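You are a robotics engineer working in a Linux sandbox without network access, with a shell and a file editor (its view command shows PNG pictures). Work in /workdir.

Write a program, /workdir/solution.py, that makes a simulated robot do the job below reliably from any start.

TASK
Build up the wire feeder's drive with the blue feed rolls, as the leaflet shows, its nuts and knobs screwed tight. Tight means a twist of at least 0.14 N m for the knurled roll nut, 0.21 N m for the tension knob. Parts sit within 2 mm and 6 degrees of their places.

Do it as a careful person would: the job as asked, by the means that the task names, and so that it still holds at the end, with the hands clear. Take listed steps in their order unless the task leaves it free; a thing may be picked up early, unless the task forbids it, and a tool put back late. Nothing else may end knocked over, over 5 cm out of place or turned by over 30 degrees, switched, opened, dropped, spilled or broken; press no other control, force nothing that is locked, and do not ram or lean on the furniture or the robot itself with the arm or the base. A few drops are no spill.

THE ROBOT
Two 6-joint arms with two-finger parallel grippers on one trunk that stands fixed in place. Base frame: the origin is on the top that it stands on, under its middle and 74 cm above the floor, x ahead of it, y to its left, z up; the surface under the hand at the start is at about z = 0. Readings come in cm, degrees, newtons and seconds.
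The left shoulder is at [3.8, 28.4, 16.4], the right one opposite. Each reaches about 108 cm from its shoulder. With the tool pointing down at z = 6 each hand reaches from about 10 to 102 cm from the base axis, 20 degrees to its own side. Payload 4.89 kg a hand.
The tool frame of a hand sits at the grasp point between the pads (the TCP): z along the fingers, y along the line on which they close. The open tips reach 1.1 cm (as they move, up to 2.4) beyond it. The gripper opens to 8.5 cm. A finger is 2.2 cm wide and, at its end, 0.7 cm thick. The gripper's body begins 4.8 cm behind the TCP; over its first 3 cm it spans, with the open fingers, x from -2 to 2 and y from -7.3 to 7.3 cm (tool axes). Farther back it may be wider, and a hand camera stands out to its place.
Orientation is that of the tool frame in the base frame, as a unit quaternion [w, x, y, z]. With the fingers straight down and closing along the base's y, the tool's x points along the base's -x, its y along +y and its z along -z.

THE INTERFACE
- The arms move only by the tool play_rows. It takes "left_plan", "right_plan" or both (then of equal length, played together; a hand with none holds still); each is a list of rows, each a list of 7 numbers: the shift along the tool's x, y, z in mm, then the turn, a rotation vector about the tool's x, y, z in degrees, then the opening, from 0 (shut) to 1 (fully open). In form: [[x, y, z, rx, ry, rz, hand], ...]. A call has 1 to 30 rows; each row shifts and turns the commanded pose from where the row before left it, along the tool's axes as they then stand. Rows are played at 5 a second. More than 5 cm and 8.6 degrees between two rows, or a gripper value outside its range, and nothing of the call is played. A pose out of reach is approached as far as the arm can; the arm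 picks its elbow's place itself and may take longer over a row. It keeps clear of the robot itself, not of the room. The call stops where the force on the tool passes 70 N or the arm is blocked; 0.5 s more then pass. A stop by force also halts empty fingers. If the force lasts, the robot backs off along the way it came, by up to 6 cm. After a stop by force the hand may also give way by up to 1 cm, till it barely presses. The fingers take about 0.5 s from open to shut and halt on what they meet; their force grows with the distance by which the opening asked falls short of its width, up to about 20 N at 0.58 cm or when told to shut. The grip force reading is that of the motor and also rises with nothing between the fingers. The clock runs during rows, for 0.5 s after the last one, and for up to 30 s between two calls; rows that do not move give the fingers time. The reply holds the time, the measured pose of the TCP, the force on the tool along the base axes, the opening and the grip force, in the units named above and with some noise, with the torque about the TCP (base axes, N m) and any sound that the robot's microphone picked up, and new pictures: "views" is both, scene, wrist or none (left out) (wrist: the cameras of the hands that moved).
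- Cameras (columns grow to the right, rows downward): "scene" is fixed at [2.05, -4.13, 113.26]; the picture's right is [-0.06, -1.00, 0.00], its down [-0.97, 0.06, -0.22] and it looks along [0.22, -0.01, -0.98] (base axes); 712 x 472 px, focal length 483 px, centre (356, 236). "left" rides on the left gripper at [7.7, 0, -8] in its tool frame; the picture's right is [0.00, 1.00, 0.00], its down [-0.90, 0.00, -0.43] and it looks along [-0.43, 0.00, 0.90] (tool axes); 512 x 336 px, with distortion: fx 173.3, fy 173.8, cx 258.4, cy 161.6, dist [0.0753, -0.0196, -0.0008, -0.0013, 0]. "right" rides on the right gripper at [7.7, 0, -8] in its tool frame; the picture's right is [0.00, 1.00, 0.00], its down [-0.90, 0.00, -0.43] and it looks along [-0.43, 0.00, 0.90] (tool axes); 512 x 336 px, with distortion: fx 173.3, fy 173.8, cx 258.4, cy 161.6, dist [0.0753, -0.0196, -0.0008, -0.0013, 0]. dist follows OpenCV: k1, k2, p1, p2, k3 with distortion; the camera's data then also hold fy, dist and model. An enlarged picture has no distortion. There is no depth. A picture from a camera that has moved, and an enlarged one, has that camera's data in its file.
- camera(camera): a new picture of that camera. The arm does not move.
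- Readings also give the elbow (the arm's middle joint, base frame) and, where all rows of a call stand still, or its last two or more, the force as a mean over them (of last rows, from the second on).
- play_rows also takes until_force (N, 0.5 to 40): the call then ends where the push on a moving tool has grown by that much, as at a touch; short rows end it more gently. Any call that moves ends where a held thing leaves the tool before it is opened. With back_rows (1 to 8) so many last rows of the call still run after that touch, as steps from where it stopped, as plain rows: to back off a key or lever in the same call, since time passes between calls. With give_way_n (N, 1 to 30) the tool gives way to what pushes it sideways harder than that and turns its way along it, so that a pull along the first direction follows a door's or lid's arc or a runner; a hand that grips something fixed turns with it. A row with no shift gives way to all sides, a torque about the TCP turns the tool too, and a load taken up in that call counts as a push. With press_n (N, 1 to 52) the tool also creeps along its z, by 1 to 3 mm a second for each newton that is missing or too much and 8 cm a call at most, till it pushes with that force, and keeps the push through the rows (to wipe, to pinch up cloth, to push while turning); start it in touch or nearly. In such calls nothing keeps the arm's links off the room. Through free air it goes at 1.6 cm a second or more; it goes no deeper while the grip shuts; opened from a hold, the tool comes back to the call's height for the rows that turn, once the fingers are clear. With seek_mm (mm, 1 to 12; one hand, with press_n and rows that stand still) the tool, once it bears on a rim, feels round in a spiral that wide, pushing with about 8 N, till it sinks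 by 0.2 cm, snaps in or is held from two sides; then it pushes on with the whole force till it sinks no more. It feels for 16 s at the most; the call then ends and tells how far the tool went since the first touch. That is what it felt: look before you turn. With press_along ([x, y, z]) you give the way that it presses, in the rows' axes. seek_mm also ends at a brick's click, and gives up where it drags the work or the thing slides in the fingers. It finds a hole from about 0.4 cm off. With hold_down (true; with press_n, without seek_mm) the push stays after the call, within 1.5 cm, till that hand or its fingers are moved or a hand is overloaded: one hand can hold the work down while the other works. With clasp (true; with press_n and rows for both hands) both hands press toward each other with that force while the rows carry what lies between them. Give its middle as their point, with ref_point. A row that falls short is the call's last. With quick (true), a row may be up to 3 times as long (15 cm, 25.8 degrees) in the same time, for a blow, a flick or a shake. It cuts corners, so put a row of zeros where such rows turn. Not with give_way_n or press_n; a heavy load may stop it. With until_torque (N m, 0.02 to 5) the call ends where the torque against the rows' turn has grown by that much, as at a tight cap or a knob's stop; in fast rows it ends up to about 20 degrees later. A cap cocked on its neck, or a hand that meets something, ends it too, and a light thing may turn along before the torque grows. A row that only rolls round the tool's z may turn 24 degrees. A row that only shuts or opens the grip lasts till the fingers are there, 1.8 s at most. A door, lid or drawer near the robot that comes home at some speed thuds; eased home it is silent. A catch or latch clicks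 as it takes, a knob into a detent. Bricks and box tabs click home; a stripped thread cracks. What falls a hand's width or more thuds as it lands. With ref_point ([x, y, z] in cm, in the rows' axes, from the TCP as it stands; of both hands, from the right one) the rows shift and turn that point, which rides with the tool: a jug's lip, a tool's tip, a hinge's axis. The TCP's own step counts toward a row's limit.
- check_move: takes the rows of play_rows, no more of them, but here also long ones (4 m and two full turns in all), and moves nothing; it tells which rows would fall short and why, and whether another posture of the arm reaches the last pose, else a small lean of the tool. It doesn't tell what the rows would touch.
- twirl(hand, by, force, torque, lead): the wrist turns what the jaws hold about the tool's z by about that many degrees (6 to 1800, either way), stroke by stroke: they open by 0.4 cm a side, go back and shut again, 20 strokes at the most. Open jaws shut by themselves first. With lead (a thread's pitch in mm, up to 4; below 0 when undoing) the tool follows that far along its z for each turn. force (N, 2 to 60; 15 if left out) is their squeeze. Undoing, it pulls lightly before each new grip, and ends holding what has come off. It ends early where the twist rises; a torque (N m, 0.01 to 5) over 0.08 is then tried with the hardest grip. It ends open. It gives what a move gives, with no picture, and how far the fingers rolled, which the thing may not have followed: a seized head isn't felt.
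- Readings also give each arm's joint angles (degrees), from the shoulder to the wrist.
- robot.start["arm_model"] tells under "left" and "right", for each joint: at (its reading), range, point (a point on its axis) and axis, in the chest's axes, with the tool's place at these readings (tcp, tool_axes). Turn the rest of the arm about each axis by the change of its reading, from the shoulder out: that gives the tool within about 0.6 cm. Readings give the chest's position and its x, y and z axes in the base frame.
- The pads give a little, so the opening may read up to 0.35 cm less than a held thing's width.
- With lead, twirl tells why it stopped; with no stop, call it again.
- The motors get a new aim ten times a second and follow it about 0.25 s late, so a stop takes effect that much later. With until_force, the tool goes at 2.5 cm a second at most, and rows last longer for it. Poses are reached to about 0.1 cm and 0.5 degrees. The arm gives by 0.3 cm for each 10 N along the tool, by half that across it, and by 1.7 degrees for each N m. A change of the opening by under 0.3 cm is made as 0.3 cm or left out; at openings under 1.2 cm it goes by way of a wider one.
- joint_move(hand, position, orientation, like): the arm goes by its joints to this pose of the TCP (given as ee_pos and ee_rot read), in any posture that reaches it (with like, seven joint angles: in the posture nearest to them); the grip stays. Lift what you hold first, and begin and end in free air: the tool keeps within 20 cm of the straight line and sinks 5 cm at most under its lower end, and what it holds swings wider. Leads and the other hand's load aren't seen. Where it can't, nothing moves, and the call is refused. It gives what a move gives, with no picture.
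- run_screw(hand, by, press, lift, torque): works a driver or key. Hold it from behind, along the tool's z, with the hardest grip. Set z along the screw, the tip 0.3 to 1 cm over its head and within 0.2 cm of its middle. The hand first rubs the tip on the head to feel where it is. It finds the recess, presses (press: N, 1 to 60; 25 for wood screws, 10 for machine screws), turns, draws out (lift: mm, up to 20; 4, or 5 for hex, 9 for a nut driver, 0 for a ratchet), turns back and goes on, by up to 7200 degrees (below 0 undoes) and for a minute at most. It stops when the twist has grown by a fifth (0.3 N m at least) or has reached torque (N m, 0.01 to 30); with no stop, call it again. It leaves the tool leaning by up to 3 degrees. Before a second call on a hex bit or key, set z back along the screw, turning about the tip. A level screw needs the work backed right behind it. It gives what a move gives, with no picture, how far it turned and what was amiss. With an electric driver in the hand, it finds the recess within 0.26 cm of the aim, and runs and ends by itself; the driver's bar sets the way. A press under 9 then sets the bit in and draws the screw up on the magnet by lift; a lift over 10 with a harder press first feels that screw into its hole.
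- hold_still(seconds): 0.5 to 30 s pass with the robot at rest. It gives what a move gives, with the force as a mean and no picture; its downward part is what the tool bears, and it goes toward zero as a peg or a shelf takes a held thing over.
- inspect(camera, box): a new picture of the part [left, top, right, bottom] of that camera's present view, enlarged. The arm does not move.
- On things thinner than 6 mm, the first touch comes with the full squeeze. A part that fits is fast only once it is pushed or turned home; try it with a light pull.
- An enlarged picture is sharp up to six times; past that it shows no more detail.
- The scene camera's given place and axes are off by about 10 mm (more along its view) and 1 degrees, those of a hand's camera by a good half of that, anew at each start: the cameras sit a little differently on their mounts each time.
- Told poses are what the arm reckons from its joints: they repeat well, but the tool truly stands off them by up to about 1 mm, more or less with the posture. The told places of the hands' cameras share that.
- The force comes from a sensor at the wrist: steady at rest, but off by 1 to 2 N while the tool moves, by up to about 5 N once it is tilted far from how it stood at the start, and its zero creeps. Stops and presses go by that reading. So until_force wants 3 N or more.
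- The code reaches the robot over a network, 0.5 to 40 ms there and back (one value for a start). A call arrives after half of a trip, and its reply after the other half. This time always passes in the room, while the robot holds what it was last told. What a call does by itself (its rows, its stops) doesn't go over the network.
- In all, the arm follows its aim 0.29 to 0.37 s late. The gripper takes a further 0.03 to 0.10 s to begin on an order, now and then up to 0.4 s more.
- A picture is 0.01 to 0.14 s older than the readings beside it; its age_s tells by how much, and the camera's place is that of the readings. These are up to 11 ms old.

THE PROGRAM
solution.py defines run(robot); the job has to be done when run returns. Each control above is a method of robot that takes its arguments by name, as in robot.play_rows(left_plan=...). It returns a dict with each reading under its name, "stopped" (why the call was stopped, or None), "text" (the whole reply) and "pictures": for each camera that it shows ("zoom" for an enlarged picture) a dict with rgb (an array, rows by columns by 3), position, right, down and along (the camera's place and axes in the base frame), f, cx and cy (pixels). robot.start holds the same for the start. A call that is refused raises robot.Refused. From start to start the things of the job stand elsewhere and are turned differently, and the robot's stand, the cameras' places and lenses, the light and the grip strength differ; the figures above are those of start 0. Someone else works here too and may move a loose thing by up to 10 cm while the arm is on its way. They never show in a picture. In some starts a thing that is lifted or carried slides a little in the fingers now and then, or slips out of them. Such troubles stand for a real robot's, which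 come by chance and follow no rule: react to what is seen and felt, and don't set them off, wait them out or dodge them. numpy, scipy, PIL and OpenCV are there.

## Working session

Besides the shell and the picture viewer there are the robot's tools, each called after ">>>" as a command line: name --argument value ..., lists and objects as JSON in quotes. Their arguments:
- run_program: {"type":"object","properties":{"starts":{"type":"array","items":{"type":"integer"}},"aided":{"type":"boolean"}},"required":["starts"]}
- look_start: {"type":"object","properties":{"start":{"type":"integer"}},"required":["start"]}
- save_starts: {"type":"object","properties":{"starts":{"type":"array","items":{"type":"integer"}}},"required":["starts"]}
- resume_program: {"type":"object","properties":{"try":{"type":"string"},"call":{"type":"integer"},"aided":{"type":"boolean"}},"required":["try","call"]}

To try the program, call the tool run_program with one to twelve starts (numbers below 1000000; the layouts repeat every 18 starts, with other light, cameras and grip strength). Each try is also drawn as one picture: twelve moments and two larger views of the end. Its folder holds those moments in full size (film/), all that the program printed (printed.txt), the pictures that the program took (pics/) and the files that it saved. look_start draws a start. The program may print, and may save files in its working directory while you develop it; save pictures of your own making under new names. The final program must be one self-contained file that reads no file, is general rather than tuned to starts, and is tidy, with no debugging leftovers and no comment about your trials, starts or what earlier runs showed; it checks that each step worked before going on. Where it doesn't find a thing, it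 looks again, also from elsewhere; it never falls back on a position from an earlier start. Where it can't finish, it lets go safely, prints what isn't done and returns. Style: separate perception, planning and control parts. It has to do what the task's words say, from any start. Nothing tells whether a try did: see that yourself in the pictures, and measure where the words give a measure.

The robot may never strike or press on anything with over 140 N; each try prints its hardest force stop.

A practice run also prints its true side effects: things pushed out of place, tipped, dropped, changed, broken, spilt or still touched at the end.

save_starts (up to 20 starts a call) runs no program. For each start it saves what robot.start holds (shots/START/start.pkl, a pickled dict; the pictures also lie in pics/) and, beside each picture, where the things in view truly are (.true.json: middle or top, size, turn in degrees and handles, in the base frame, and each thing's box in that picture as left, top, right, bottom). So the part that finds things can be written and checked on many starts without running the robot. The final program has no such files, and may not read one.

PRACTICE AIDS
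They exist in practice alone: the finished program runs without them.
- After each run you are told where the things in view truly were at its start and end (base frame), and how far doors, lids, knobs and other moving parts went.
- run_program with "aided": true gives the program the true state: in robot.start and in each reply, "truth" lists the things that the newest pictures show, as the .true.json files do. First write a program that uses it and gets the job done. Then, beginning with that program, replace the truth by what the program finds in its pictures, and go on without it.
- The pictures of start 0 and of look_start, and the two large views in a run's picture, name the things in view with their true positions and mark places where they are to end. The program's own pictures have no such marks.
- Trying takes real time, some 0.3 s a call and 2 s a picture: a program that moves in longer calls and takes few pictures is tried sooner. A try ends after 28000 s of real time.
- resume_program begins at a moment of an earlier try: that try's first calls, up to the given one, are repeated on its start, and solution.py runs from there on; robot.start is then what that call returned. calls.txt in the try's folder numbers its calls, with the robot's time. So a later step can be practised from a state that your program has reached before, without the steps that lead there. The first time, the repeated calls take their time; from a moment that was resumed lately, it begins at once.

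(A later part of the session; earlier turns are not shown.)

```bash
cd /workdir && kill 6388; cat src/e_planning.py
```

```text
# ======================================================================================
# Planning
# ======================================================================================

UPPER_ARM, FOREARM, WRIST_OFFSET, WRIST_BAR, TOOL_LENGTH = 42.5, 39.2, 13.8, 10.0, 24.2
ROLL_LIMIT, ROW_TURN, MOST_LEAN, CEILING = 168.0, 8.0, 68.0, 42.0
PARKED, READY = 150, 20                 # headings of an arm that is out of the way, and at work
OPENING_MARGIN, RELEASE_MARGIN, HOVER = 1.3, 0.7, 4.0


class Bench:
    """Where everything is believed to be."""

    def __init__(self):
        self.base = self.leaflet = self.wall = None
        self.fitted, self.loose, self.open_spots = [], [], np.zeros((0, 2))
        self.mast, self.parked = Thing(MAST, np.eye(4)), {}
        self.cramped = False            # whether a hemmed-in part calls for narrower margins

    def margin(self, thing):
        """The extra distance to keep from a thing."""
        if self.cramped:
            return -0.5 if thing in self.loose else -0.15
        return 1.2 if thing is self.leaflet else 0.0

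    @property
    def opening_margin(self):
        return RELEASE_MARGIN if self.cramped else OPENING_MARGIN

    def fixed(self, arm):
        """All but the loose things, for one arm at work and the other parked."""
        found = filter(None, (self.base, self.leaflet, self.wall))
        return [self.mast, self.parked[-arm.side], *found, *self.fitted]

    def rebase(self, pose):
        """Takes over one hand's measure of the base's pose."""
        change = pose @ inverse(self.base.pose)
        for thing in (self.base, *self.fitted):
            thing.pose = change @ thing.pose

    def over_deck(self, point, margin=0.0):
        local = apply(inverse(self.base.pose), [point])
        return Prism(DECK_OUTLINE, -99, 99).distance(local)[0] < margin

    def carrying_height(self):
        return max((kind.height for kind in KINDS
                    if kind is not GUIDE or all(t.kind is not GUIDE for t in self.fitted))) + 0.7


@dataclass
class Posture:
    heading: float
    roll: float
    links: np.ndarray                   # points along the forearm and the wrist


class Arm:
    """The kinematics of an arm with its elbow up."""

    def __init__(self, base):
        self.base, self.side = base, int(np.sign(base[1]))

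    def heading(self, tool):
        offset = tool[:3, 3] - TOOL_LENGTH * tool[:3, 2] - self.base
        swing = math.asin(min(1.0, WRIST_OFFSET / math.hypot(*offset[:2])))
        return math.degrees(math.atan2(offset[1], offset[0]) + self.side * swing)

    def posture(self, tool):
        heading, along = self.heading(tool), tool[:3, 2]
        ahead, left = turn(z=heading)[:3, :2].T
        wrist, bar = tool[:3, 3] - TOOL_LENGTH * along, unit(np.cross(along, left))
        roll = math.degrees(math.atan2(along @ np.cross(bar, tool[:3, 0]), -bar @ tool[:3, 0]))
        joint = wrist - WRIST_BAR * bar
        forward, rise = (joint - self.base) @ ahead, joint[2] - self.base[2]
        reach = math.hypot(forward, rise)
        pitch = math.atan2(rise, forward) + math.acos(np.clip(
            (UPPER_ARM ** 2 + reach ** 2 - FOREARM ** 2) / (2 * UPPER_ARM * reach), -1, 1))
        elbow = self.base + UPPER_ARM * (math.cos(pitch) * ahead + math.sin(pitch) * UP)
        end = self.base + forward * ahead + rise * UP
        links = np.vstack([np.linspace(elbow, end, 9), np.linspace(end, joint, 4), np.linspace(joint, wrist, 3)])
        return Posture(heading, roll, links)

    def reaches(self, posture):
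        end = posture.links[8] - self.base
        return (abs(posture.roll) < ROLL_LIMIT and np.linalg.norm(end) < 79.5
                and end @ turn(z=posture.heading)[:3, 0] > (11.8 if end[2] > 9 else 14.0))

    def wound_yaw(self, tool):
        """The tool's yaw, counted on past half a turn as the wrist has it."""
        posture = self.posture(tool)
        near = posture.heading + posture.roll
        return near + wrap(yaw_of(tool) - near)

    def body(self, heading, parked=False):
        return Thing(shoulder(self.side, parked), shift(*self.base[:2]) @ turn(z=heading))

    def swung(self, heading):
        """A pose high over the bench, with the arm swung outwards to a heading."""
        frame = shift(*self.base[:2]) @ turn(z=self.side * heading)
        return frame @ hanging(38, -self.side * WRIST_OFFSET, 36)


@dataclass
class Grasp:
    site: Site
    tool: np.ndarray                    # the tool's pose in the part's frame
    cost: float

    def resembles(self, other):
        return np.linalg.norm(untwist(inverse(self.tool) @ other.tool)[3:]) < 14


@dataclass
class Handling:
    """A way to take a part, and its pose where it is then fitted or set down."""
    grasp: Grasp
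    goal: np.ndarray
    fits: bool


def rank_of(kind, up):
    """How many times a part must be turned over, given which way is up in its frame."""
    height = abs(up[2]) if kind.reversible else up[2]
    return 0 if height > 0.7 else 1 if height > -0.87 else 2


def grip_pose(site, closing, along, depth, aside=0.0):
    """The tool's pose in a part's frame, with the fingertips a depth past a site's point."""
    pose = shift(*site.point)
    pose[:3, :3] = np.c_[np.cross(closing, along), closing, along]
    return pose @ shift(aside, 0, depth - fingertip(site.width))


def swing_to(start, end, share=1.0):
    """The shortest turn of one direction towards another."""
    axis = np.cross(start, end) + [1e-9, 0, 0]
    return turn(*unit(axis) * share * math.degrees(math.acos(np.clip(start @ end, -1, 1))))


def lean_of(tool):
    return 180 - tilt_of(tool)


def retreat(tool):
    """The poses through which the tool leaves a grasp: back along the fingers, and up."""
    return [tool @ shift(z=-HOVER), raised(tool @ shift(z=-HOVER), 3.0)]


class Planner:
    """Plans one arm's paths, viewpoints and grasps among the things on the bench."""

    def __init__(self, arm, bench):
        self.arm, self.bench = arm, bench
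        bench.parked[arm.side] = arm.body(PARKED * arm.side, parked=True)

    @property
    def fixed(self):
        return self.bench.fixed(self.arm)

    def room(self, tool, gap, load=None, skip=None, most=2.5):
        """The least clearance of arm, gripper and load (points in the tool's frame) at a pose."""
        posture = self.arm.posture(tool)
        if not self.arm.reaches(posture):
            return -1.0
        points, radii = gripper_balls(round(gap, 1))
        least = min(most, 3 * (apply(tool, points)[:, 2] - radii).min(), posture.links[:, 2].min() - 7)
        if load is not None:
            points, radii = np.vstack([points, load]), np.r_[radii, np.zeros(len(load))]
        points = apply(tool, points)
        least = self.arm.body(posture.heading).clearance(points, radii, least)
        points, radii = np.vstack([points, posture.links]), np.r_[radii, np.full(len(posture.links), 6.3)]
        for thing in (*self.fixed, *self.bench.loose):
            if thing is not skip and least > 0:
                least = thing.clearance(points, radii + self.bench.margin(thing), least)
        return least

    # ---- paths ----

    def track(self, start, goal, via, pivot, step):
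        """Level poses from start to goal by way of a point, turning the way the wrist can: all
        along, or at that point if it is a pivot."""
        first, last = self.arm.wound_yaw(start), self.arm.wound_yaw(goal)
        plain = turn(z=-first) @ start
        lean = untwist(inverse(plain) @ turn(z=-last) @ goal)[3:]
        turning = abs(last - first) + np.linalg.norm(lean)
        stages = [(*start[:2, 3], 0), (*via, 0 if pivot else 0.5), (*via, 1 if pivot else 0.5), (*goal[:2, 3], 1)]
        places = [stages[0]]
        for a, b in zip(stages, stages[1:]):
            count = math.ceil(max(span(a, b) / step, (b[2] - a[2]) * turning / ROW_TURN))
            places += list(np.linspace(a, b, count + 1)[1:])
        return [placed(turn(z=first + share * (last - first)) @ plain @ turn(*share * lean), [x, y, 0])
                for x, y, share in places]

    def lift(self, track, lowest, gap, load, step):
        """A track raised to clear everything, without dips, and by how much it is short of the
        room wanted; None if it is blocked."""
        points = gripper_balls(round(gap, 1))[0]
        points = points if load is None else np.vstack([points, load])
        margin, needed = (1.6 if load is None else 0.8), []
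        for pose in track:
            floor, best = max(lowest, self.bench.carrying_height() - apply(pose, points)[:, 2].min()), None
            for z in floor + np.r_[0:8:0.8, 8:CEILING - floor:3]:
                room = self.room(raised(pose, z), gap, load, most=margin)
                if best is None or room > best[0] + 0.1 or room >= margin:
                    best = room, z
                if room >= margin:
                    break
            if needed and best[0] < 0.3:
                return None
            needed.append(best[1])
        needed = np.minimum(np.maximum.accumulate(needed), np.maximum.accumulate(needed[::-1])[::-1])
        apart = np.abs(np.subtract.outer(*[np.arange(len(track))] * 2))
        path = list(map(raised, track, np.max(needed - (apart - 1).clip(0) * step, axis=1)))
        least = min((self.room(pose, gap, load, most=margin) for pose in path[1:]), default=margin)
        return (path, margin - least) if least >= 0.3 else None

    def routes(self, start, goal, gap, load, step):
        """Clear paths, the roomiest, lowest and shortest first."""
        ends = start[2, 3], goal[2, 3]
        middle, course = (start[:2, 3] + goal[:2, 3]) / 2, goal[:2, 3] - start[:2, 3]
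        across = unit(course[::-1] * [1, -1] + 1e-6)
        sideways = [middle + aside * across for aside in (8, -8, 18, -18)]
        pivots = [middle, start[:2, 3], goal[:2, 3], *sideways, (32, 0)]
        found = []
        for vias, pivot, bearable in (([middle], False, 4), (sideways, False, 25), (pivots, True, np.inf)):
            for via in vias:
                lifted = self.lift(self.track(start, goal, via, pivot, step), min(ends), gap, load, step)
                if lifted:
                    path, short = lifted
                    climb = max(pose[2, 3] for pose in path) - max(*ends, 13)
                    found.append((climb + span(via, middle) / 3 + 50 * short, path + [goal]))
            found.sort(key=lambda entry: entry[0])
            while found and found[0][0] < bearable:
                yield found.pop(0)[1]

    def ways_upright(self, start, gap, load):
        """Clear paths on which a leaning tool comes upright as it rises."""
        outwards = unit((start[:3, 3] - self.arm.base) * [1, 1, 0])
        for up, out in itertools.product((4, 8, 14), (0, 6, -6, 12)):
            path = [placed(swing_to(start[:3, 2], -UP, share) @ start,
                           start[:3, 3] + share ** 0.5 * up * UP + share * out * outwards)
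                    for share in np.linspace(0.1, 1, 10)]
            if all(self.room(pose, gap, load) > 0.3 for pose in path[1:]):
                yield path

    # ---- viewpoints ----

    def lookouts(self, point, height, present, eyes=()):
        """Poses with a free, steep view of a point, from another side than any of the eyes."""
        offsets = [(7, 0), (2, 0), (-3, 0), (11, 0), (7, 8), (7, -8), (0, 9), (0, -9), (5, 16), (5, -16)]
        options = []
        for offset, extra, yaw in itertools.product(offsets, (0, 6, 14, 22), range(0, 360, 30)):
            tool = hanging(*point[:2], height + extra, yaw_of(present) + yaw) @ shift(*-np.array(offset))
            sight = unit(apply(tool, CAMERA_PLACE) - point)
            if all(sight @ unit(eye - point) < 0.88 for eye in eyes):
                turning = abs(self.arm.wound_yaw(tool) - self.arm.wound_yaw(present))
                options.append((turning / 120 + math.degrees(math.acos(sight[2])) / 12 + extra / 5, tool))
        marks = point + level(circle(1.8, corners=6), 0)
        screens = [thing for thing in self.fixed
                   if thing is self.bench.leaflet or not self.bench.over_deck(point, 0.5)]
        for _, tool in sorted(options, key=lambda option: option[0]):
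            eye, body = apply(tool, CAMERA_PLACE), self.arm.body(self.arm.heading(tool))
            if (self.room(tool, FULL_GAP) > 2
                    and sum(thing.hides(marks, eye).sum() for thing in (body, *screens)) <= 1):
                yield tool

    # ---- grasps ----

    def ease(self, point):
        """The share of the yaws with which the upright tool gets down to a point."""
        tools = (hanging(*point[:2], max(point[2], 1) + 4, yaw) for yaw in range(0, 360, 45))
        return np.mean([self.room(tool, 4.0, most=1.0) > 0.3
                        and self.arm.reaches(self.arm.posture(raised(tool, -3))) for tool in tools])

    def can_take(self, part, grasp):
        """Whether the open gripper gets to a grasp, and touches the part with its pads alone."""
        width, tool = grasp.site.width, part.pose @ grasp.tool
        opening = width + self.bench.opening_margin
        for gap, back in ((width + 0.2, 0), (opening, 0), (opening, 1.5), (opening, HOVER)):
            pose = tool @ shift(z=-back)
            points, radii = gripper_balls(round(gap, 1))
            if (self.room(pose, gap, skip=part) < 0.3
                    or part.clearance(apply(pose, points), radii) < (0.02 if gap < opening else 0.1)):
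                return False
        return True

    def fitting_grasps(self, part):
        for site in part.kind.sites[:part.kind.fitting]:
            for closing, (less, aside) in itertools.product(site.closing, [(0, 0), (0.2, 0)]):
                yield Grasp(site, grip_pose(site, closing, -UP, site.depth - less, aside), 400 * less)

    def fittings(self, part, seats):
        """Ways to take a part and bring it to one of its seat poses, the least turning first."""
        @functools.lru_cache(maxsize=None)
        def seat_room(width, x, y, z, yaw):
            return self.room(hanging(x, y, z, yaw), width + RELEASE_MARGIN, skip=part)

        options = []
        for grasp in self.fitting_grasps(part):
            tool = part.pose @ grasp.tool
            if lean_of(tool) < MOST_LEAN and self.room(tool, grasp.site.width, skip=part) > 0:
                crowding = 100 * (1.2 - self.room(tool, grasp.site.width + OPENING_MARGIN, skip=part, most=1.2))
                choices = []
                for seat in seats(grasp):
                    goal = seat @ grasp.tool
                    room = seat_room(grasp.site.width, *np.round(goal[:3, 3], 2), round(yaw_of(goal) / 3) * 3)
                    if room > 0.12:
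                        turning = abs(self.arm.wound_yaw(goal) - self.arm.wound_yaw(tool))
                        roll = abs(self.arm.posture(tool).roll)
                        cost = grasp.cost + crowding + turning + roll / 2 + 5 * max(0, roll - 155)
                        choices.append((cost + 400 * max(0, 0.5 - room), grasp, seat))
                options += sorted(choices, key=lambda choice: choice[0])[:1]
        given = []
        for _, grasp, seat in sorted(options, key=lambda option: option[0]):
            if not any(map(grasp.resembles, given)) and self.can_take(part, grasp):
                given.append(grasp)
                yield Handling(grasp, seat, True)

    def any_grasps(self, part):
        """Grasps from all sides, also shallow ones with a corner of the pads."""
        up = part.pose[2, :3]
        for order, site in enumerate(part.kind.sites):
            for closing in (axis for axis in site.closing if abs(axis @ up) < 0.75):
                steepest = -unit(up - closing * (closing @ up))
                for lean in np.arange(-65, 66, 5 if len(site.closing) < 8 else 65 / 6):
                    along = apply(turn(*lean * closing), steepest)
                    if math.degrees(math.acos(np.clip(-along @ up, -1, 1))) < MOST_LEAN:
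                        for share, aside in itertools.product((1, 0.6, 0.3), (0, -0.4, 0.4, -0.75, 0.75)):
                            cost = 30 * (1 - share) + 20 * abs(aside) + 8 * order + 40 * abs(closing @ up)
                            yield Grasp(site, grip_pose(site, closing, along, site.depth * share, aside), cost)

    @staticmethod
    def releases(kind, grasp):
        """Orientations in which a held part can be let go: their rank, a cost and the orientation."""
        back = -grasp.tool[:3, 2]
        for rest in (np.eye(4), *kind.rests):
            up = rest[2, :3]
            if kind.round:
                up = np.r_[unit(back[:2] + 1e-9) * np.linalg.norm(up[:2]), up[2]]
            for up in [up, up * [1, 1, -1] if kind.round else -up][:1 + kind.reversible]:
                rank, angle = rank_of(kind, up), math.degrees(math.acos(np.clip(up @ back, -1, 1)))
                tilt = np.clip(angle - 30, 0, kind.leeway if rank == 0 else 8)
                if angle - tilt < MOST_LEAN:
                    leaning = apply(swing_to(up, back, tilt / max(angle, 1e-6)), up)
                    yield rank, angle - tilt / 2, swing_to(leaning, UP)

    def release_pose(self, kind, grasp, orientation):
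        """The part's pose over the origin with the gripper just off the bench; None if far up."""
        pose = kind.resting(orientation, 0, 0)
        points, radii = gripper_balls(round(grasp.site.width, 1))
        lift = max(0.0, 0.2 - (apply(pose @ grasp.tool, points)[:, 2] - radii).min())
        return raised(pose, lift) if lift < 0.4 else None

    def can_right(self, part, pose):
        """Whether the tool could lean over to the top end of a part that was laid on its side."""
        if rank_of(part.kind, pose[2, :3]) != 1:
            return True
        top = unit(pose[:3, 2] * [1, 1, 0])
        tool = shift(*apply(pose, part.solid.middle)[:2], 3.0)
        along, across = -unit(1.2 * top + UP), np.cross(UP, top)
        for closing in (across, -across):
            tool[:3, :3] = np.c_[np.cross(closing, along), closing, along]
            if all(self.room(stage, 5.0, skip=part) > 0.3 for stage in (tool, *retreat(tool))):
                return True
        return False

    def free_places(self, part, grasp, pose, near):
        """A release pose moved to open spots of the bench that the hand can serve."""
        others = [t for t in (*self.fixed, *self.bench.loose) if t is not part]
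        gap, spots = grasp.site.width + OPENING_MARGIN, []

        def berth(thing):
            return 0.0 if thing.kind else 3.0 if thing is self.bench.base else 8.0

        for spot in level(self.bench.open_spots, 1):
            if 34 < span(spot, self.arm.base) < 70:
                space = min(thing.clearance(spot[None], berth(thing), 12.0) for thing in others)
                if space > 5:
                    spots.append((span(spot, near[:3, 3]) + span(spot, self.bench.base.middle) / 2 - 5 * space, spot))
        spots = (spot for _, spot in sorted(spots, key=lambda entry: entry[0]) if self.ease(spot) > 0.7)
        for spot in itertools.islice(spots, 25):
            goals = [shift(*spot[:2]) @ turn(z=yaw) @ pose for yaw in range(0, 360, 30)]
            goals.sort(key=lambda goal: abs(self.arm.wound_yaw(goal @ grasp.tool) - self.arm.wound_yaw(near)))
            for goal in goals:
                tool = goal @ grasp.tool
                if (all(self.room(pose, gap, skip=part) > 0.3 for pose in (tool, *retreat(tool), raised(tool, 9)))
                        and self.can_right(part, goal)):
                    yield goal

    def regrasps(self, part):
        """Ways to take a part and set it down in the open, as near to upright as can be."""
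        present, options = rank_of(part.kind, part.pose[2, :3]), []
        for grasp in self.any_grasps(part):
            lean = lean_of(part.pose @ grasp.tool)
            options += [(200 * rank + grasp.cost + max(lean, cost) + (lean + cost) / 4, grasp, orientation)
                        for rank, cost, orientation in self.releases(part.kind, grasp) if rank <= present]
        given = []
        for _, grasp, orientation in sorted(options, key=lambda option: option[0]):
            pose = None if any(map(grasp.resembles, given)) else self.release_pose(part.kind, grasp, orientation)
            if pose is not None and self.can_take(part, grasp):
                given.append(grasp)
                goal = next(self.free_places(part, grasp, pose, part.pose @ grasp.tool), None)
                if goal is not None:
                    yield Handling(grasp, goal, False)

    def settings_down(self, part, grasp, near):
        """Poses in which a part that is held already can be set down."""
        for _, _, orientation in sorted(self.releases(part.kind, grasp), key=lambda entry: entry[:2]):
            pose = self.release_pose(part.kind, grasp, orientation)
            if pose is not None:
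                yield from self.free_places(part, grasp, pose, near)
```

```bash
cd /workdir && cat src/f_control.py
```

```text
# ======================================================================================
# Control
# ======================================================================================

STROKE, STROKE_START = 300, 150         # the wrist's roll in screwing
STILL = np.zeros(6)


class Mishap(Exception):
    """Something went wrong that another try may mend."""


class NoWay(Mishap):
    """No clear path or grasp was found; nothing has moved."""


class Dropped(Mishap):
    """The part left the fingers."""


class Failure(Exception):
    """The job cannot go on."""


class Link:
    """The robot, and its latest readings."""

    def __init__(self, robot):
        self.robot, self.readings = robot, robot.start


@dataclass
class Load:
    """A part in the hand: its pose in the tool's frame, and how it looked when it was taken."""
    kind: Kind
    grasp: Grasp
    pose: np.ndarray
    window: list
    picture: View
    pictured: Thing


def rows_along(start, poses, step):
    """The shifts and turns, each in the tool's axes, that lead through poses."""
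    rows = []
    for pose in poses:
        first, spin = start, untwist(inverse(start) @ pose)[3:]
        course = pose[:3, 3] - first[:3, 3]
        count = math.ceil(max(np.linalg.norm(course) / step, np.linalg.norm(spin) / (ROW_TURN + 0.3), 1e-6))
        for share in np.arange(1, count + 1) / count:
            here = placed(first @ turn(*share * spin), first[:3, 3] + share * course)
            rows.append(untwist(inverse(start) @ here))
            start = here
    return rows


class Hand:
    """One arm with its gripper and camera."""

    def __init__(self, link, side, bench):
        self.link, self.side, self.bench = link, side, bench
        self.arm = Arm(np.add(link.readings["arm_model"][side]["point"][0], link.readings["chest position"]))
        self.planner, self.camera = Planner(self.arm, bench), Camera()
        self.aim, self.opening, self.load = self.pose, FULL_GAP, None
        self.base_pose, self.barred = None, []

    def reading(self, name):
        return self.link.readings[f"{self.side}_{name}"]

    @property
    def pose(self):
        pose = shift(*self.reading("ee_pos"))
        pose[:3, :3] = Rotation.from_quat(np.roll(self.reading("ee_rot"), -1)).as_matrix()
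        return pose

    @property
    def gap(self):
        return self.reading("finger_gap")

    # ---- moving ----

    def plan(self, rows):
        return {f"{self.side}_plan": [[*map(float, row * [10, 10, 10, 1, 1, 1]), float(self.opening / FULL_GAP)]
                                      for row in rows]}

    def play(self, rows, trust=0.5, **options):
        """Plays rows and tells why they were stopped, if so. The aim, which is the pose commanded
        so far, is drawn towards the measured pose by a share, the trust."""
        for first in range(0, len(rows), 30):
            batch = rows[first:first + 30]
            reply = self.link.readings = self.link.robot.play_rows(**self.plan(batch), **options)
            for row in batch:
                self.aim = self.aim @ twist(row)
            share = 1.0 if reply["stopped"] or "press_n" in options else trust
            self.aim = self.aim @ twist(share * untwist(inverse(self.aim) @ self.pose))
            if self.load and (self.gap < 0.6 * self.load.grasp.site.width
                              or "left the tool" in (reply["stopped"] or "")):
                raise Dropped(f"the {self.load.kind.name} left the fingers")
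            if reply["stopped"]:
                return reply["stopped"]
        return None

    def move(self, *poses, step=4.5, **options):
        """Moves through poses in free air."""
        stopped = self.play(rows_along(self.aim, poses, step), **options)
        if stopped and not options and not self.bench.over_deck(self.pose[:3, 3], 2):
            self.barred.append(self.pose[:3, 3])
        if stopped or np.linalg.norm(self.pose[:3, 3] - poses[-1][:3, 3]) > 0.6:
            raise Mishap(stopped or "the arm fell short")

    def in_reach(self, poses):
        rows = [untwist(inverse(a) @ b) for a, b in zip([self.aim, *poses], poses)]
        try:
            return "fall short" not in self.link.robot.check_move(**self.plan(rows))["text"]
        except self.link.robot.Refused:
            return False

    def travel(self, goal, opening=None, onward=()):
        """Goes to a pose around the things in the way, if it and those onward can be reached."""
        if self.load:
            gap, load, step = self.load.grasp.site.width, apply(self.load.pose, self.load.kind.skin), 2.5
        else:
            gap, load, step = max(self.gap, opening or 0), None, 4.5
        for path in itertools.islice(self.planner.routes(self.aim, goal, gap, load, step), 2):
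            if (all(np.linalg.norm(pose[:3, 3] - spot) > 4 for pose in path[2:] for spot in self.barred)
                    and self.in_reach([*path[:-2][::1 + len(path) // 24], *path[-2:], *onward])):
                if path[0][2, 3] > self.aim[2, 3] + 0.5:
                    self.move(path[0], step=step)
                self.opening = opening or self.opening
                return self.move(*path[1:], step=step + 0.3)
        if lean_of(self.aim) < 5:
            raise NoWay("no clear path")
        for path in self.planner.ways_upright(self.aim, gap, load):
            if self.in_reach(path):
                self.move(*path, step=step)
                return self.travel(goal, opening, onward)
        raise NoWay("no clear path")

    def rise(self, height):
        """Goes straight up by a height, or as far as it can."""
        self.play(rows_along(self.aim, [raised(self.aim, min(height, 1.0))], 0.5)
                  + rows_along(raised(self.aim, min(height, 1.0)), [raised(self.aim, height)], 3.0), trust=0.8)

    def swing(self, heading):
        """Swings the raised arm outwards or inwards to a heading."""
        present = self.arm.heading(self.aim) * self.arm.side
        if present < 90:
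            present = min(max(present, -10), 50)
            self.travel(self.arm.swung(present), FULL_GAP)
        headings = np.linspace(present, heading, 2 + int(abs(heading - present) / 15))
        self.move(*map(self.arm.swung, headings))

    def grip(self, opening):
        self.opening = opening
        self.play([STILL], trust=0)

    def feel(self, rows=()):
        """Plays rows, rests, and gives the force and the torque on the tool."""
        self.play([*rows, STILL, STILL, STILL], trust=0)
        return np.array(self.reading("contact_force")), np.array(self.reading("moment"))

    def touch(self, goal, force=8, step=0.2):
        """Goes slowly towards a pose and tells whether it met something on the way."""
        return bool(self.play(rows_along(self.aim, [goal], step), trust=0, until_force=force))

    # ---- seeing ----

    def snap(self, window):
        box = [int(round(edge)) for edge in window]
        picture = self.link.robot.inspect(camera=self.side, box=box)["pictures"]["zoom"]
        return View(picture, self.camera, [Thing(fingers(round(max(self.gap, 0), 1)), self.pose),
                                           self.arm.body(self.arm.heading(self.pose))])

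    def window(self, point, radius):
        """The box of the camera's view that shows a radius around a point, as far as it can."""
        local = apply(inverse(self.camera.mount), CAMERA_AXES @ (apply(inverse(self.pose), point) - CAMERA_PLACE))
        slope = local[:2] / local[2]
        pixel = CENTRE + FOCAL * slope * (1 + 0.06 * min(slope @ slope, 2))
        half = FRAME / FRAME[1] * np.clip(FOCAL * radius / local[2], 28, 115)
        pixel = np.clip(pixel, half, FRAME - half)
        return [*(pixel - half), *(pixel + half)]

    def view(self, point, radius):
        return self.snap(self.window(point, radius))

    def look_at(self, point, height, eyes=()):
        """Goes to a place from which a point shows."""
        for tool in itertools.islice(self.planner.lookouts(point, height, self.aim, eyes), 12):
            try:
                return self.travel(tool, FULL_GAP)
            except NoWay:
                continue
        raise NoWay("no place to look from")

    def slide(self):
        """How far the held part has moved in the fingers, as the camera sees it."""
        return displacement(self.snap(self.load.window), self.load.picture, self.load.pictured)

    # ---- handling parts ----

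    def take(self, part, grasp, sights):
        """Closes on a part after a last look at it from just above, and lifts it a little."""
        kind, width, tool = part.kind, grasp.site.width, part.pose @ grasp.tool
        self.travel(tool @ shift(z=-HOVER), width + self.bench.opening_margin, [tool, *retreat(tool)])
        view = self.view(part.middle, part.solid.size + 0.8)
        standing = tilt_of(part.pose) < 0.1
        blockers = [self.bench.base, *self.bench.fitted]
        pose = refine([*sights, view], part.solid, part.pose, FLAT if standing else FREE, 0.15, blockers)
        now, earlier = (agreement(views, part.solid, pose, slack=0.03, blockers=blockers)[0]
                        for views in ([view], sights))
        if now < 0.45 * earlier or np.linalg.norm(apply(pose, part.solid.middle) - part.middle) > 0.4:
            raise Mishap(f"the {kind.name} is no longer where it was")
        if not kind.period:
            pose = pose @ turn(z=yaw_of(inverse(pose) @ part.pose))
        tool = pose @ grasp.tool
        self.move(tool @ shift(z=-2), until_force=8)
        self.move(tool @ shift(z=-0.6), until_force=8)
        self.move(tool, step=0.3, until_force=8)
        self.grip(0)
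        hold = inverse(self.pose) @ pose
        hold = shift(y=-apply(hold, grasp.site.point)[1]) @ hold
        if not width - 0.4 < self.gap < width + 0.15:
            self.grip(min(FULL_GAP, max(width, self.gap) + self.bench.opening_margin))
            raise Mishap(f"the fingers did not close on the {kind.name}")
        self.bench.loose.remove(part)
        held = Thing(kind.solid, self.pose @ hold)
        window = self.window(held.middle, kind.solid.size + 1.2)
        self.load = Load(kind, grasp, hold, window, self.snap(window), held)
        self.rise(1.5 if lean_of(tool) < 3 else 0.6)
        if lean_of(tool) >= 3:
            self.play(rows_along(self.aim, [self.aim @ shift(z=-HOVER)], 1.5))

    def let_go(self, margin):
        """Opens the fingers and draws them back along themselves."""
        self.load = None
        self.grip(min(FULL_GAP, max(self.gap, 0) + margin))
        self.play(rows_along(self.aim, [self.aim @ shift(z=-1)], 0.4))
        self.play(rows_along(self.aim, [self.aim @ shift(z=-3)], 1.5))

    def set_down(self, goal):
        """Sets the held part down on the bench."""
        tool = goal @ self.load.grasp.tool
        self.travel(raised(tool, 2.0), onward=[tool, *retreat(tool)])
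        if self.touch(raised(tool, -0.3), 4):
            self.play(rows_along(self.aim, [raised(self.aim, 0.03)], 0.2), trust=0)
        self.let_go(OPENING_MARGIN)

    def push_home(self, tool):
        """Lowers the held part onto its pin, and tells whether it has come down to its seat."""
        def home():
            return self.pose[2, 3] - tool[2, 3] < 0.15

        self.touch(raised(tool, -0.2))
        rocking = [np.array([0, 0, 0, 0, 0, 2.0 * way]) for way in (1, 1, 1, -1, -1, -1, -1, -1, -1, 1, 1, 1)]
        remedies = 2 * [([STILL] * 3, {"seek_mm": 3}), (rocking, {})]
        while True:
            height = self.pose[2, 3]
            self.play([STILL] * 3, press_n=10)
            if home() or not remedies:
                return home()
            if self.pose[2, 3] > height - 0.2:
                rows, options = remedies.pop(0)
                self.play(rows, press_n=10, **options)

    # ---- screwing ----

    def roll(self):
        return self.arm.posture(self.pose).roll

    def stroke(self, thread):
        """Turns along the thread as far as the wrist goes; tells whether the twist rose."""
        count = int(min(STROKE, self.roll() + STROKE_START + 6) / 12)
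        row = np.array([0, 0, thread.pitch / 30, 0, 0, 12])
        return bool(self.play([row] * count, trust=0, until_torque=0.08))

    def start_thread(self, tool, seek):
        """Sets the held part on its thread and turns it in; tells whether it holds a light pull."""
        self.touch(raised(tool, -0.3), 5, 0.1)
        self.play([STILL] * 3, press_n=8, **({"seek_mm": 2.5} if seek else {}))
        self.play([np.array([0, 0, 0.08, 0, 0, 0])], trust=0)
        self.stroke(self.load.kind.thread)
        self.feel([np.array([0, 0, -0.15, 0, 0, 0])])
        rest = self.aim
        fast = self.touch(raised(rest, 0.7), 5, 0.07)
        if fast:
            self.play(rows_along(self.aim, [rest], 0.1), trust=0)
        return fast

    def take_again(self, kind, centre):
        """Lets go of a threaded part, rolls back and grips it anew; gives the torque's zero."""
        self.grip(2 * np.linalg.norm(kind.solid.points[:, :2], axis=1).max() + 0.65)
        back = 60 * int((STROKE_START + 12 - self.roll()) / 60)
        goal = hanging(*centre, yaw_of(self.pose) + back)
        self.play([np.array([0, 0, 0, 0, 0, -20.0])] * (back // 20), trust=0.3)
        self.move(goal)
        zero = self.feel()[1][2]
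        self.grip(0)
        if self.gap < kind.sites[0].width - 0.4:
            raise Dropped(f"the {kind.name} is no longer on its thread")
        return zero

    def tighten(self, thread, zero):
        """Turns on in small steps and gives the most twist that was felt at rest."""
        most, idle = 0.0, 0
        while most < thread.aimed and idle < 10 and self.roll() > 3 - ROLL_LIMIT:
            felt = self.feel([np.array([0, 0, 0, 0, 0, 3.0])])[1][2] - zero
            most, idle = max(most, felt), 0 if felt > most + 0.005 else idle + 1
        return most

    def screw_tight(self, kind, seat):
        """Screws a part that has caught its thread down to its seat; gives the twist reached."""
        self.load, thread, most = None, kind.thread, 0.0
        centre = apply(seat, [0, 0, thread.tips + fingertip(kind.sites[0].width)])
        for _ in range(16):
            zero = self.take_again(kind, centre)
            if self.stroke(thread):
                most = max(most, self.tighten(thread, zero))
                if most > 1.25 * thread.needed:
                    break
        self.let_go(RELEASE_MARGIN + 0.3 * (kind is KNOB))
        return most
```

```bash
cd /workdir && cat src/a_geometry.py src/b_models.py
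```

```text
"""Builds up the wire feeder's drive with the blue feed rolls, in the order of its leaflet.

Lengths are in cm, angles in degrees, forces in N, torques in N m. A pose is a 4 x 4 matrix.
The sections are: geometry, models, perception, planning, control, and the job itself.
"""
import contextlib
import functools
import itertools
import math
from dataclasses import dataclass, field

import cv2
import numpy as np
from scipy.optimize import least_squares
from scipy.spatial.transform import Rotation

# ======================================================================================
# Geometry
# ======================================================================================

UP = np.array([0.0, 0.0, 1.0])


def unit(vector):
    return vector / np.linalg.norm(vector, axis=-1, keepdims=True)


def wrap(angle, period=360.0):
    return (angle + period / 2) % period - period / 2


def shift(x=0.0, y=0.0, z=0.0):
    pose = np.eye(4)
    pose[:3, 3] = x, y, z
    return pose


def turn(x=0.0, y=0.0, z=0.0):
    """The pose that turns by a rotation vector."""
    pose = np.eye(4)
    pose[:3, :3] = cv2.Rodrigues(np.radians([float(x), float(y), float(z)]))[0]
    return pose


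def twist(steps):
    """The pose for three shifts and a rotation vector."""
    return shift(*steps[:3]) @ turn(*steps[3:])


def untwist(pose):
    return np.r_[pose[:3, 3], Rotation.from_matrix(pose[:3, :3]).as_rotvec(degrees=True)]


def inverse(pose):
    back = np.eye(4)
    back[:3, :3] = pose[:3, :3].T
    back[:3, 3] = -pose[:3, 3] @ pose[:3, :3]
    return back


def apply(pose, points):
    return np.asarray(points) @ pose[:3, :3].T + pose[:3, 3]


def placed(pose, position):
    """The same orientation at another position."""
    return shift(*(position - pose[:3, 3])) @ pose


def raised(pose, height):
    return shift(z=height) @ pose


def yaw_of(pose):
    return math.degrees(math.atan2(-pose[0, 1], pose[1, 1]))


def tilt_of(pose):
    """The angle between a pose's z axis and straight up."""
    return math.degrees(math.acos(np.clip(pose[2, 2], -1, 1)))


def hanging(x, y, z, yaw=0.0):
    """The pose of a tool that points straight down."""
    return shift(x, y, z) @ turn(z=yaw) @ turn(y=180)


def span(a, b):
    """The distance between two points as seen from above."""
    return math.hypot(a[0] - b[0], a[1] - b[1])


def grid(*axes):
    return np.stack(np.meshgrid(*axes, indexing="ij"), -1).reshape(-1, len(axes))


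def around(reach, step):
    count = round(reach / step)
    return np.arange(-count, count + 1) * step


def circle(radius, x=0.0, y=0.0, corners=32):
    angles = np.arange(corners) * 2 * np.pi / corners
    return np.c_[x + radius * np.cos(angles), y + radius * np.sin(angles)]


def rectangle(x0, x1, y0, y1):
    return np.array([[x0, y0], [x1, y0], [x1, y1], [x0, y1]], float)


def level(outline, z):
    return np.c_[outline, np.full(len(outline), float(z))]


def loop(corners):
    """The segments of a closed line."""
    return np.stack([corners, np.roll(corners, -1, 0)], 1)


def sample(segments, pitch):
    """Points along segments, and the direction at each."""
    points, directions = [], []
    for start, end in segments:
        count = max(1, round(np.linalg.norm(end - start) / pitch))
        points.append(start + np.outer((np.arange(count) + 0.5) / count, end - start))
        directions.append(np.tile(unit(end - start), (count, 1)))
    return np.vstack(points), np.vstack(directions)


class Prism:
    """A convex outline, drawn counter-clockwise, raised from one height to another."""

    def __init__(self, outline, low, high, drawn=True):
        self.outline, self.low, self.high, self.drawn = np.array(outline, float), low, high, drawn
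        self.corners = np.vstack([level(self.outline, low), level(self.outline, high)])
        self.middle = self.corners.mean(0)
        self.size = np.linalg.norm(self.corners - self.middle, axis=1).max()
        self.round = len(self.outline) > 8
        sides = self.outline[:: max(1, len(self.outline) // 16)]
        outward = unit(np.roll(sides, -1, 0) - sides) @ [[0, -1], [1, 0]]
        self.normals = np.vstack([level(outward, 0), UP, -UP])
        self.offsets = np.r_[np.sum(outward * sides, 1), high, -low]

    def distance(self, points):
        """A lower bound for the distance from the surface; negative inside."""
        gaps = points @ self.normals.T - self.offsets
        side, end = gaps[:, :-2].max(1), gaps[:, -2:].max(1)
        return np.where((side > 0) & (end > 0), np.hypot(side, end), np.maximum(side, end))

    def hides(self, points, eye):
        """Whether the line from each point to the eye passes through the prism."""
        room = self.offsets - 0.025 - points @ self.normals.T
        rate = (eye - points) @ self.normals.T + 1e-9
        crossing = room / rate
        enters = np.where(rate < 0, crossing, 0).max(1)
        return enters < np.where(rate > 0, crossing, 1).min(1)

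    def sides(self, eye):
        """The two lines along which a round prism turns away from the eye."""
        across = np.cross(UP, eye - self.middle)[:2] + 1e-9
        radius = np.linalg.norm(self.outline[0] - self.middle[:2])
        feet = self.middle[:2] + np.outer([-radius, radius], unit(across))
        return np.stack([level(feet, self.low), level(feet, self.high)], 1)


def disc(radius, low, high, x=0.0, y=0.0, drawn=True):
    return Prism(circle(radius, x, y, 32 if radius > 0.6 else 16), low, high, drawn)


def box(x0, x1, y0, y1, low, high, drawn=True):
    return Prism(rectangle(x0, x1, y0, y1), low, high, drawn)


class Solid:
    """A body made of prisms. Marks are further lines that show on it; bulk is what it fills
    beyond its prisms, as between teeth."""

    def __init__(self, prisms, marks=(), bulk=(), pitch=0.2):
        self.prisms, self.body, self.pitch = prisms, prisms + list(bulk), pitch
        corners = np.vstack([prism.corners for prism in self.body])
        self.middle = (corners.min(0) + corners.max(0)) / 2
        self.size = np.linalg.norm(corners - self.middle, axis=1).max()
        self.corners = corners
        lines = [sample(mark, pitch) for mark in marks]
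        lines += [line for prism in prisms if prism.drawn for line in self._creases(prism)]
        self.points = np.vstack([np.zeros((0, 3))] + [line[0] for line in lines])
        self.directions = np.vstack([np.zeros((0, 3))] + [line[1] for line in lines])

    def _creases(self, prism):
        """The edges of a prism, without the stretches where it merges with another."""
        top, bottom = level(prism.outline, prism.high), level(prism.outline, prism.low)
        edges = [(loop(top), -0.05), (loop(bottom), 0.05)]
        if not prism.round:
            edges.append((np.stack([bottom, top], 1), 0.0))
        for segments, inward in edges:
            points, directions = sample(segments, self.pitch)
            free = np.ones(len(points), bool)
            for other in self.prisms:
                if other is not prism:
                    free &= other.distance(points + inward * UP) > -0.01
            yield points[free], directions[free]

    def edges(self, eye):
        """The edge points, with their directions, that show from an eye in the body's frame."""
        lines = [(self.points, self.directions)]
        lines += [sample(p.sides(eye), self.pitch) for p in self.prisms if p.round and p.drawn]
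        points, directions = (np.vstack(half) for half in zip(*lines))
        shown = ~self.hides(points, eye)
        return points[shown], directions[shown]

    def hides(self, points, eye):
        hidden = np.zeros(len(points), bool)
        for prism in self.prisms:
            hidden |= prism.hides(points, eye)
        return hidden

    def skin(self, pitch):
        """Points spread over the surface."""
        points = [self.corners]
        for prism in self.body:
            rim = np.vstack([prism.outline[:: 1 + prism.round],
                             sample(loop(prism.outline), pitch)[0][:: 1 + 99 * prism.round]])
            count = 2 + int((prism.high - prism.low) / pitch)
            points += [level(rim, z) for z in np.linspace(prism.low, prism.high, count)]
            for share in np.arange(0, 1, pitch / np.ptp(prism.outline, axis=0).min() * 2):
                inner = prism.middle[:2] + share * (rim - prism.middle[:2])
                points += [level(inner, prism.low), level(inner, prism.high)]
        points = np.vstack(points)
        return points[np.unique(np.round(points / pitch * 2), axis=0, return_index=True)[1]]


@dataclass(eq=False)
class Thing:
    """A solid at a pose in the base frame."""
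    solid: Solid
    pose: np.ndarray
    kind: object = None

    @property
    def middle(self):
        return apply(self.pose, self.solid.middle)

    def hides(self, points, eye):
        back = inverse(self.pose)
        return self.solid.hides(apply(back, points), apply(back, eye))

    def clearance(self, points, radii=0.0, most=2.0):
        """The least gap between this thing and balls at the points, told up to a limit."""
        points, radii = apply(inverse(self.pose), points), np.broadcast_to(radii, len(points))
        near = np.linalg.norm(points - self.solid.middle, axis=1) - radii < self.solid.size + most
        if near.any():
            points, radii = points[near], radii[near]
            for prism in self.solid.body:
                near = np.linalg.norm(points - prism.middle, axis=1) - radii < prism.size + most
                if near.any():
                    most = min(most, (prism.distance(points[near]) - radii[near]).min())
        return most


# ======================================================================================
# Models: the parts, the feeder's base, the leaflet and the gripper
# ======================================================================================

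def ring(radius, z, x=0.0, y=0.0):
    return loop(level(circle(radius, x, y, 32 if radius > 0.6 else 16 if radius > 0.25 else 10), z))


def teeth(count, root, tip, low, high):
    """The upper edges and the crests of a gear's teeth."""
    edges = np.array([[[root + 0.06, -0.08, high - 0.08], [tip, -0.01, high - 0.08]],
                      [[root + 0.06, 0.08, high - 0.08], [tip, 0.01, high - 0.08]],
                      [[tip, 0, low + 0.18], [tip, 0, high - 0.08]]])
    return np.vstack([apply(turn(z=360 / count * i), edges) for i in range(count)])


def lobes(z):
    angles = np.radians(np.arange(0, 360, 7.5))
    radii = 1.435 + 0.165 * np.cos(6 * angles)
    return loop(level(np.c_[radii * np.cos(angles), radii * np.sin(angles)], z))


def hexagon(radius, z, x=0.0, yaw=0.0):
    return loop(apply(shift(x) @ turn(z=yaw), level(circle(radius, corners=6), z)))


@dataclass(eq=False)
class Site:
    """Where a part can be gripped: the point between the pads, the way they close (in the part's
    frame), the part's width there, and how far the fingertips reach past that point."""
    point: tuple
    closing: list
    width: float
    depth: float


def radial(step, first=0):
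    return [turn(z=angle)[:3, 1] for angle in range(first, 360, step)]


def both_ways(*axis):
    return [np.array(axis, float), -np.array(axis, float)]


@dataclass
class Thread:
    """A part that is screwed on: its pitch, its way down, how high over its seat the fingertips
    are kept, and the torques that it needs and gets."""
    pitch: float
    travel: float
    tips: float
    needed: float
    aimed: float


@dataclass(eq=False)
class Kind:
    """A sort of part. Its frame sits in the middle of its foot, z up as it is fitted."""
    name: str
    colour: str
    solid: Solid
    period: float                       # turn after which it looks the same; 0 if round
    sites: list = field(default_factory=list)        # the first `fitting` ones serve to fit it
    rests: list = field(default_factory=list)        # the ways it can lie other than upright
    leeway: float = 0.0                 # tilt from which it falls back onto its foot
    fitting: int = 1
    reversible: bool = False
    thread: Thread = None
    weight: float = 1.0                 # evens out the scores of parts whose edges show faintly

    def __post_init__(self):
        self.skin = self.solid.skin(0.4)
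        self.height = self.solid.corners[:, 2].max()
        self.round = self.period <= 60

    def resting(self, orientation, x, y, floor=0.0):
        """The pose with the middle over (x, y) and the lowest point on a floor."""
        lowest = apply(orientation, self.solid.corners - self.solid.middle)[:, 2].min()
        return shift(x, y, floor - lowest) @ orientation @ shift(*-self.solid.middle)


ROLL = Solid([disc(1.95, 0.08, 1.32)],
             [ring(radius, z) for radius in (1.258, 1.846) for z in (0, 1.4)],
             [disc(1.85, 0, 1.4)])

PINION = Kind(
    "drive pinion", "pale",
    Solid([disc(1.55, 0, 0.8), disc(1.0, 0.8, 2.37)],
          [hexagon(0.6, 2.4, yaw=30), hexagon(0.6, 0, yaw=30), teeth(18, 1.55, 2.0, 0, 0.8)],
          [disc(2.0, 0, 0.8)]),
    60, [Site((0, 0, 1.7), radial(60, 30), 2.0, 0.7), Site((0, 0, 1.7), radial(15), 2.2, 0.7),
         Site((0, 0, 0.4), radial(20), 4.0, 0.6)],
    [turn(y=123), turn(y=180)], 35, weight=1.3)

GEAR = Kind(
    "carrier gear", "pale",
    Solid([disc(2.13, 0, 0.8), disc(1.48, 0.8, 1.2), disc(1.14, 1.2, 2.62)],
          [ring(0.52, 2.62), ring(0.56, 0), teeth(24, 2.13, 2.6, 0, 0.8)], [disc(2.6, 0, 0.8)]),
    15, [Site((0, 0, 2.0), radial(15), 2.28, 0.62), Site((0, 0, 0.4), radial(15), 5.2, 0.6)],
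    [turn(y=130), turn(y=180)], 35, weight=1.5)

GUIDE = Kind(
    "brass wire guide", "yellow",
    Solid([box(-1, 1, -0.6, 0.6, 0, 4)],
          [ring(0.26, z, x) for x in (-0.5, 0.5) for z in (0, 4)]
          + [apply(shift(x, 0, 2) @ turn(y=90), ring(0.12, 0)) for x in (-1, 1)], pitch=0.12),
    180, [Site((0, 0, 2.9), both_ways(0, 1, 0), 1.2, 1.1)]
    + [Site((0, 0, z), both_ways(*axis), width, depth) for z in (2, 0.6, 3.4)
       for axis, width, depth in (((0, 1, 0), 1.2, 0.7), ((1, 0, 0), 2.0, 0.5))]
    + [Site((0, 0, 2), both_ways(0, 0, 1), 4.0, 0.5)],
    [turn(x=90), turn(y=90)], reversible=True, weight=0.9)

BLUE_ROLL = Kind("blue feed roll", "blue", ROLL, 0, [Site((0, 0, 0.7), radial(15), 3.9, 0.48)],
                 [turn(y=90)], 35, reversible=True)

RED_ROLL = Kind("red feed roll", "red", ROLL, 0, reversible=True)

NUT = Kind(
    "knurled roll nut", "dark",
    Solid([disc(1.29, 0.03, 1.55), disc(1.09, 1.55, 1.7)], [ring(0.37, 0)], pitch=0.15),
    0, [Site((0, 0, 0.85), radial(15), 2.6, 0.58)], [turn(y=90), turn(y=180)], 20,
    thread=Thread(0.11, 0.66, 0.8, 0.14, 0.2))

ARM = Kind(
    "pressure arm", "yellow",
    Solid([box(-3.1, 3.1, -1, 1, 0, 3), box(-0.68, 0.68, -3.45, -0.9, 0, 1.15),
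           Prism([[-0.8, -3.45], [0.8, -3.45], [1.216, -0.9], [-1.216, -0.9]], 2.68, 3),
           disc(1.57, 1.25, 2.6, 0, -2.85)],
          [ring(0.45, z, x) for x in (-2.2, 2.2) for z in (0, 3)] + [ring(0.4, 3.02, 0, -2.85)],
          pitch=0.25),
    360, [Site((x, 0, 1.8), both_ways(0, 1, 0), 2.0, 1.0) for x in (-2.8, 2.8)]
    + [Site((0, 0, 1.5), both_ways(1, 0, 0), 6.2, 0.8), Site((0, 0, 1.5), both_ways(0, 0, 1), 3.0, 0.8)],
    [turn(x=-90), turn(y=90), turn(y=-90), turn(x=180)], 5, fitting=2, weight=0.8)

KNOB = Kind(
    "tension knob", "red",
    Solid([disc(0.88, 0, 1.22), disc(1.27, 1.22, 2.45, drawn=False)],
          [lobes(1.26), lobes(2.41), ring(0.4, 2.47), ring(0.42, 0)], [disc(1.43, 1.22, 2.47)]),
    60, [Site((0, 0, 1.85), radial(60), 2.87, 0.95), Site((0, 0, 1.85), radial(30), 3.2, 0.6),
         Site((0, 0, 0.6), radial(30), 1.76, 0.4)],
    [turn(y=65), turn(y=90), turn(y=180)], 8, thread=Thread(0.125, 0.74, 1.15, 0.21, 0.29))

KINDS = [PINION, GEAR, GUIDE, BLUE_ROLL, RED_ROLL, NUT, ARM, KNOB]

# The base's frame lies on the bench, midway between the gear posts; the arms' pins are towards +x.
DECK = 5.0
DECK_OUTLINE = rectangle(-5.35, 8.3, -9.5, 9.5)
SHAFT, POSTS, DOWELS = (-2.466, 0.0), [(0.0, 3.4), (0.0, -3.4)], [(2.0, 0.5), (2.0, -0.5)]
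PIVOTS, STUDS = [(6.5, 1.2), (6.5, -1.2)], [(6.5, 5.6), (6.5, -5.6)]
PIN_TIPS = np.array([(*SHAFT, 7.6, 0.28)] + [(*at, 8.45, 0.2) for at in POSTS]
                    + [(*at, 6.11, 0.1) for at in DOWELS] + [(*at, 8.52, 0.2) for at in PIVOTS]
                    + [(*at, 8.82, 0.25) for at in STUDS])
BASE = Solid([box(-5.7, 8.7, -11.2, 11.2, 0, 0.8), box(-4.6, 7.6, -8.6, 8.6, 0, 4.5),
              Prism(DECK_OUTLINE, 4.4, DECK), disc(0.55, DECK, 7.6, *SHAFT)]
             + [disc(0.5, DECK, 7.7, *at) for at in POSTS] + [disc(0.3, 7.7, 8.45, *at) for at in POSTS]
             + [disc(0.24, DECK, 6.11, *at) for at in DOWELS]
             + [disc(0.4, DECK, 8.52, *at) for at in PIVOTS]
             + [disc(0.4, DECK, 8.82, *at) for at in STUDS]
             + [box(1.2, 2.8, y - 0.8, y + 0.8, DECK, 7.7) for y in (-8.5, 8.5)]
             + [box(1.6, 2.4, y - 1.8, y + 1.8, 6.5, 7.3) for y in (-8, 8)])
SHAFT_END = Solid([], [hexagon(0.3, 7.6), hexagon(0.55, 7.15)],
                  [disc(0.55, DECK, 7.6)], pitch=0.06)

# The leaflet is a tent; its frame lies under the ridge, which runs along y.
TENT_DEPTH, TENT_WIDTH, TENT_HEIGHT = 9.65, 21.0, 26.5
TENT = Solid([Prism([[-TENT_DEPTH, 0], [TENT_DEPTH, 0], [0, TENT_HEIGHT]], -TENT_WIDTH, TENT_WIDTH)],
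             pitch=5)
TENT_UPRIGHT = turn(x=90)

MAST = Solid([disc(4.7, 0, 100), box(0, 7.8, -2.8, 2.8, 8.5, 13.5)], pitch=5)
WALL = Solid([box(0, 20, -90, 90, 0, 100, drawn=False)])
FULL_GAP = 8.52


@functools.lru_cache(maxsize=None)
def shoulder(side, parked=False):
    """An arm's column and shoulder, with x along its heading; if parked, also its upper arm."""
    prisms = [disc(9.3, 0, 5), disc(7.6, 0, 23), box(-6.6, 6.6, *sorted((0, -21 * side)), 10, 23)]
    upper = [box(-12, 7, *sorted((-7 * side, -21 * side)), 16, 66),
             box(-16, 6, *sorted((7 * side, -21 * side)), 50, 66)]
    return Solid(prisms + upper * parked, pitch=5)


def fingertip(gap):
    """How far the fingertips reach past the TCP at an opening."""
    return 1.1 + 5.715 * (math.sqrt(1 - (gap / 11.43 - 0.0854) ** 2) - 0.7536)


@functools.lru_cache(maxsize=None)
def fingers(gap):
    """Pads, links and knuckles in the tool's frame."""
    tip, half = fingertip(gap), gap / 2
    layers = [(1.1, 0.0, 0.7, 3.75, 0.0), (0.7, 0.6, 1.3, 4.0, 0.65), (1.4, 0.1, 2.0, 5.0, 3.75),
              (1.9, 0.1, 3.1, 9.0, 5.0)]
    return Solid([box(-x, x, *sorted((side * (half + inner), side * (half + outer))),
                      tip - far, tip - near, drawn=False)
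                  for x, inner, outer, far, near in layers for side in (-1, 1)])


@functools.lru_cache(maxsize=None)
def gripper_balls(gap):
    """Points and radii that cover the gripper and its camera, in the tool's frame."""
    prisms = fingers(gap).prisms
    skin = np.vstack([Solid(prisms[:4]).skin(0.5), Solid(prisms[4:]).skin(1.5)])
    balls = [(0, y, -7, 2.3) for y in (-2.5, 0, 2.5)] + [(0, 0, z, 4.2) for z in (-11, -14, -17, -20)]
    balls += [(7.9, 0, -8.8, 2.5), (5.2, 0, -10.5, 1.8), (-4.8, 0, -10.5, 2.3)]
    balls = np.vstack([level(skin, 0), balls])
    return balls[:, :3], balls[:, 3]
```

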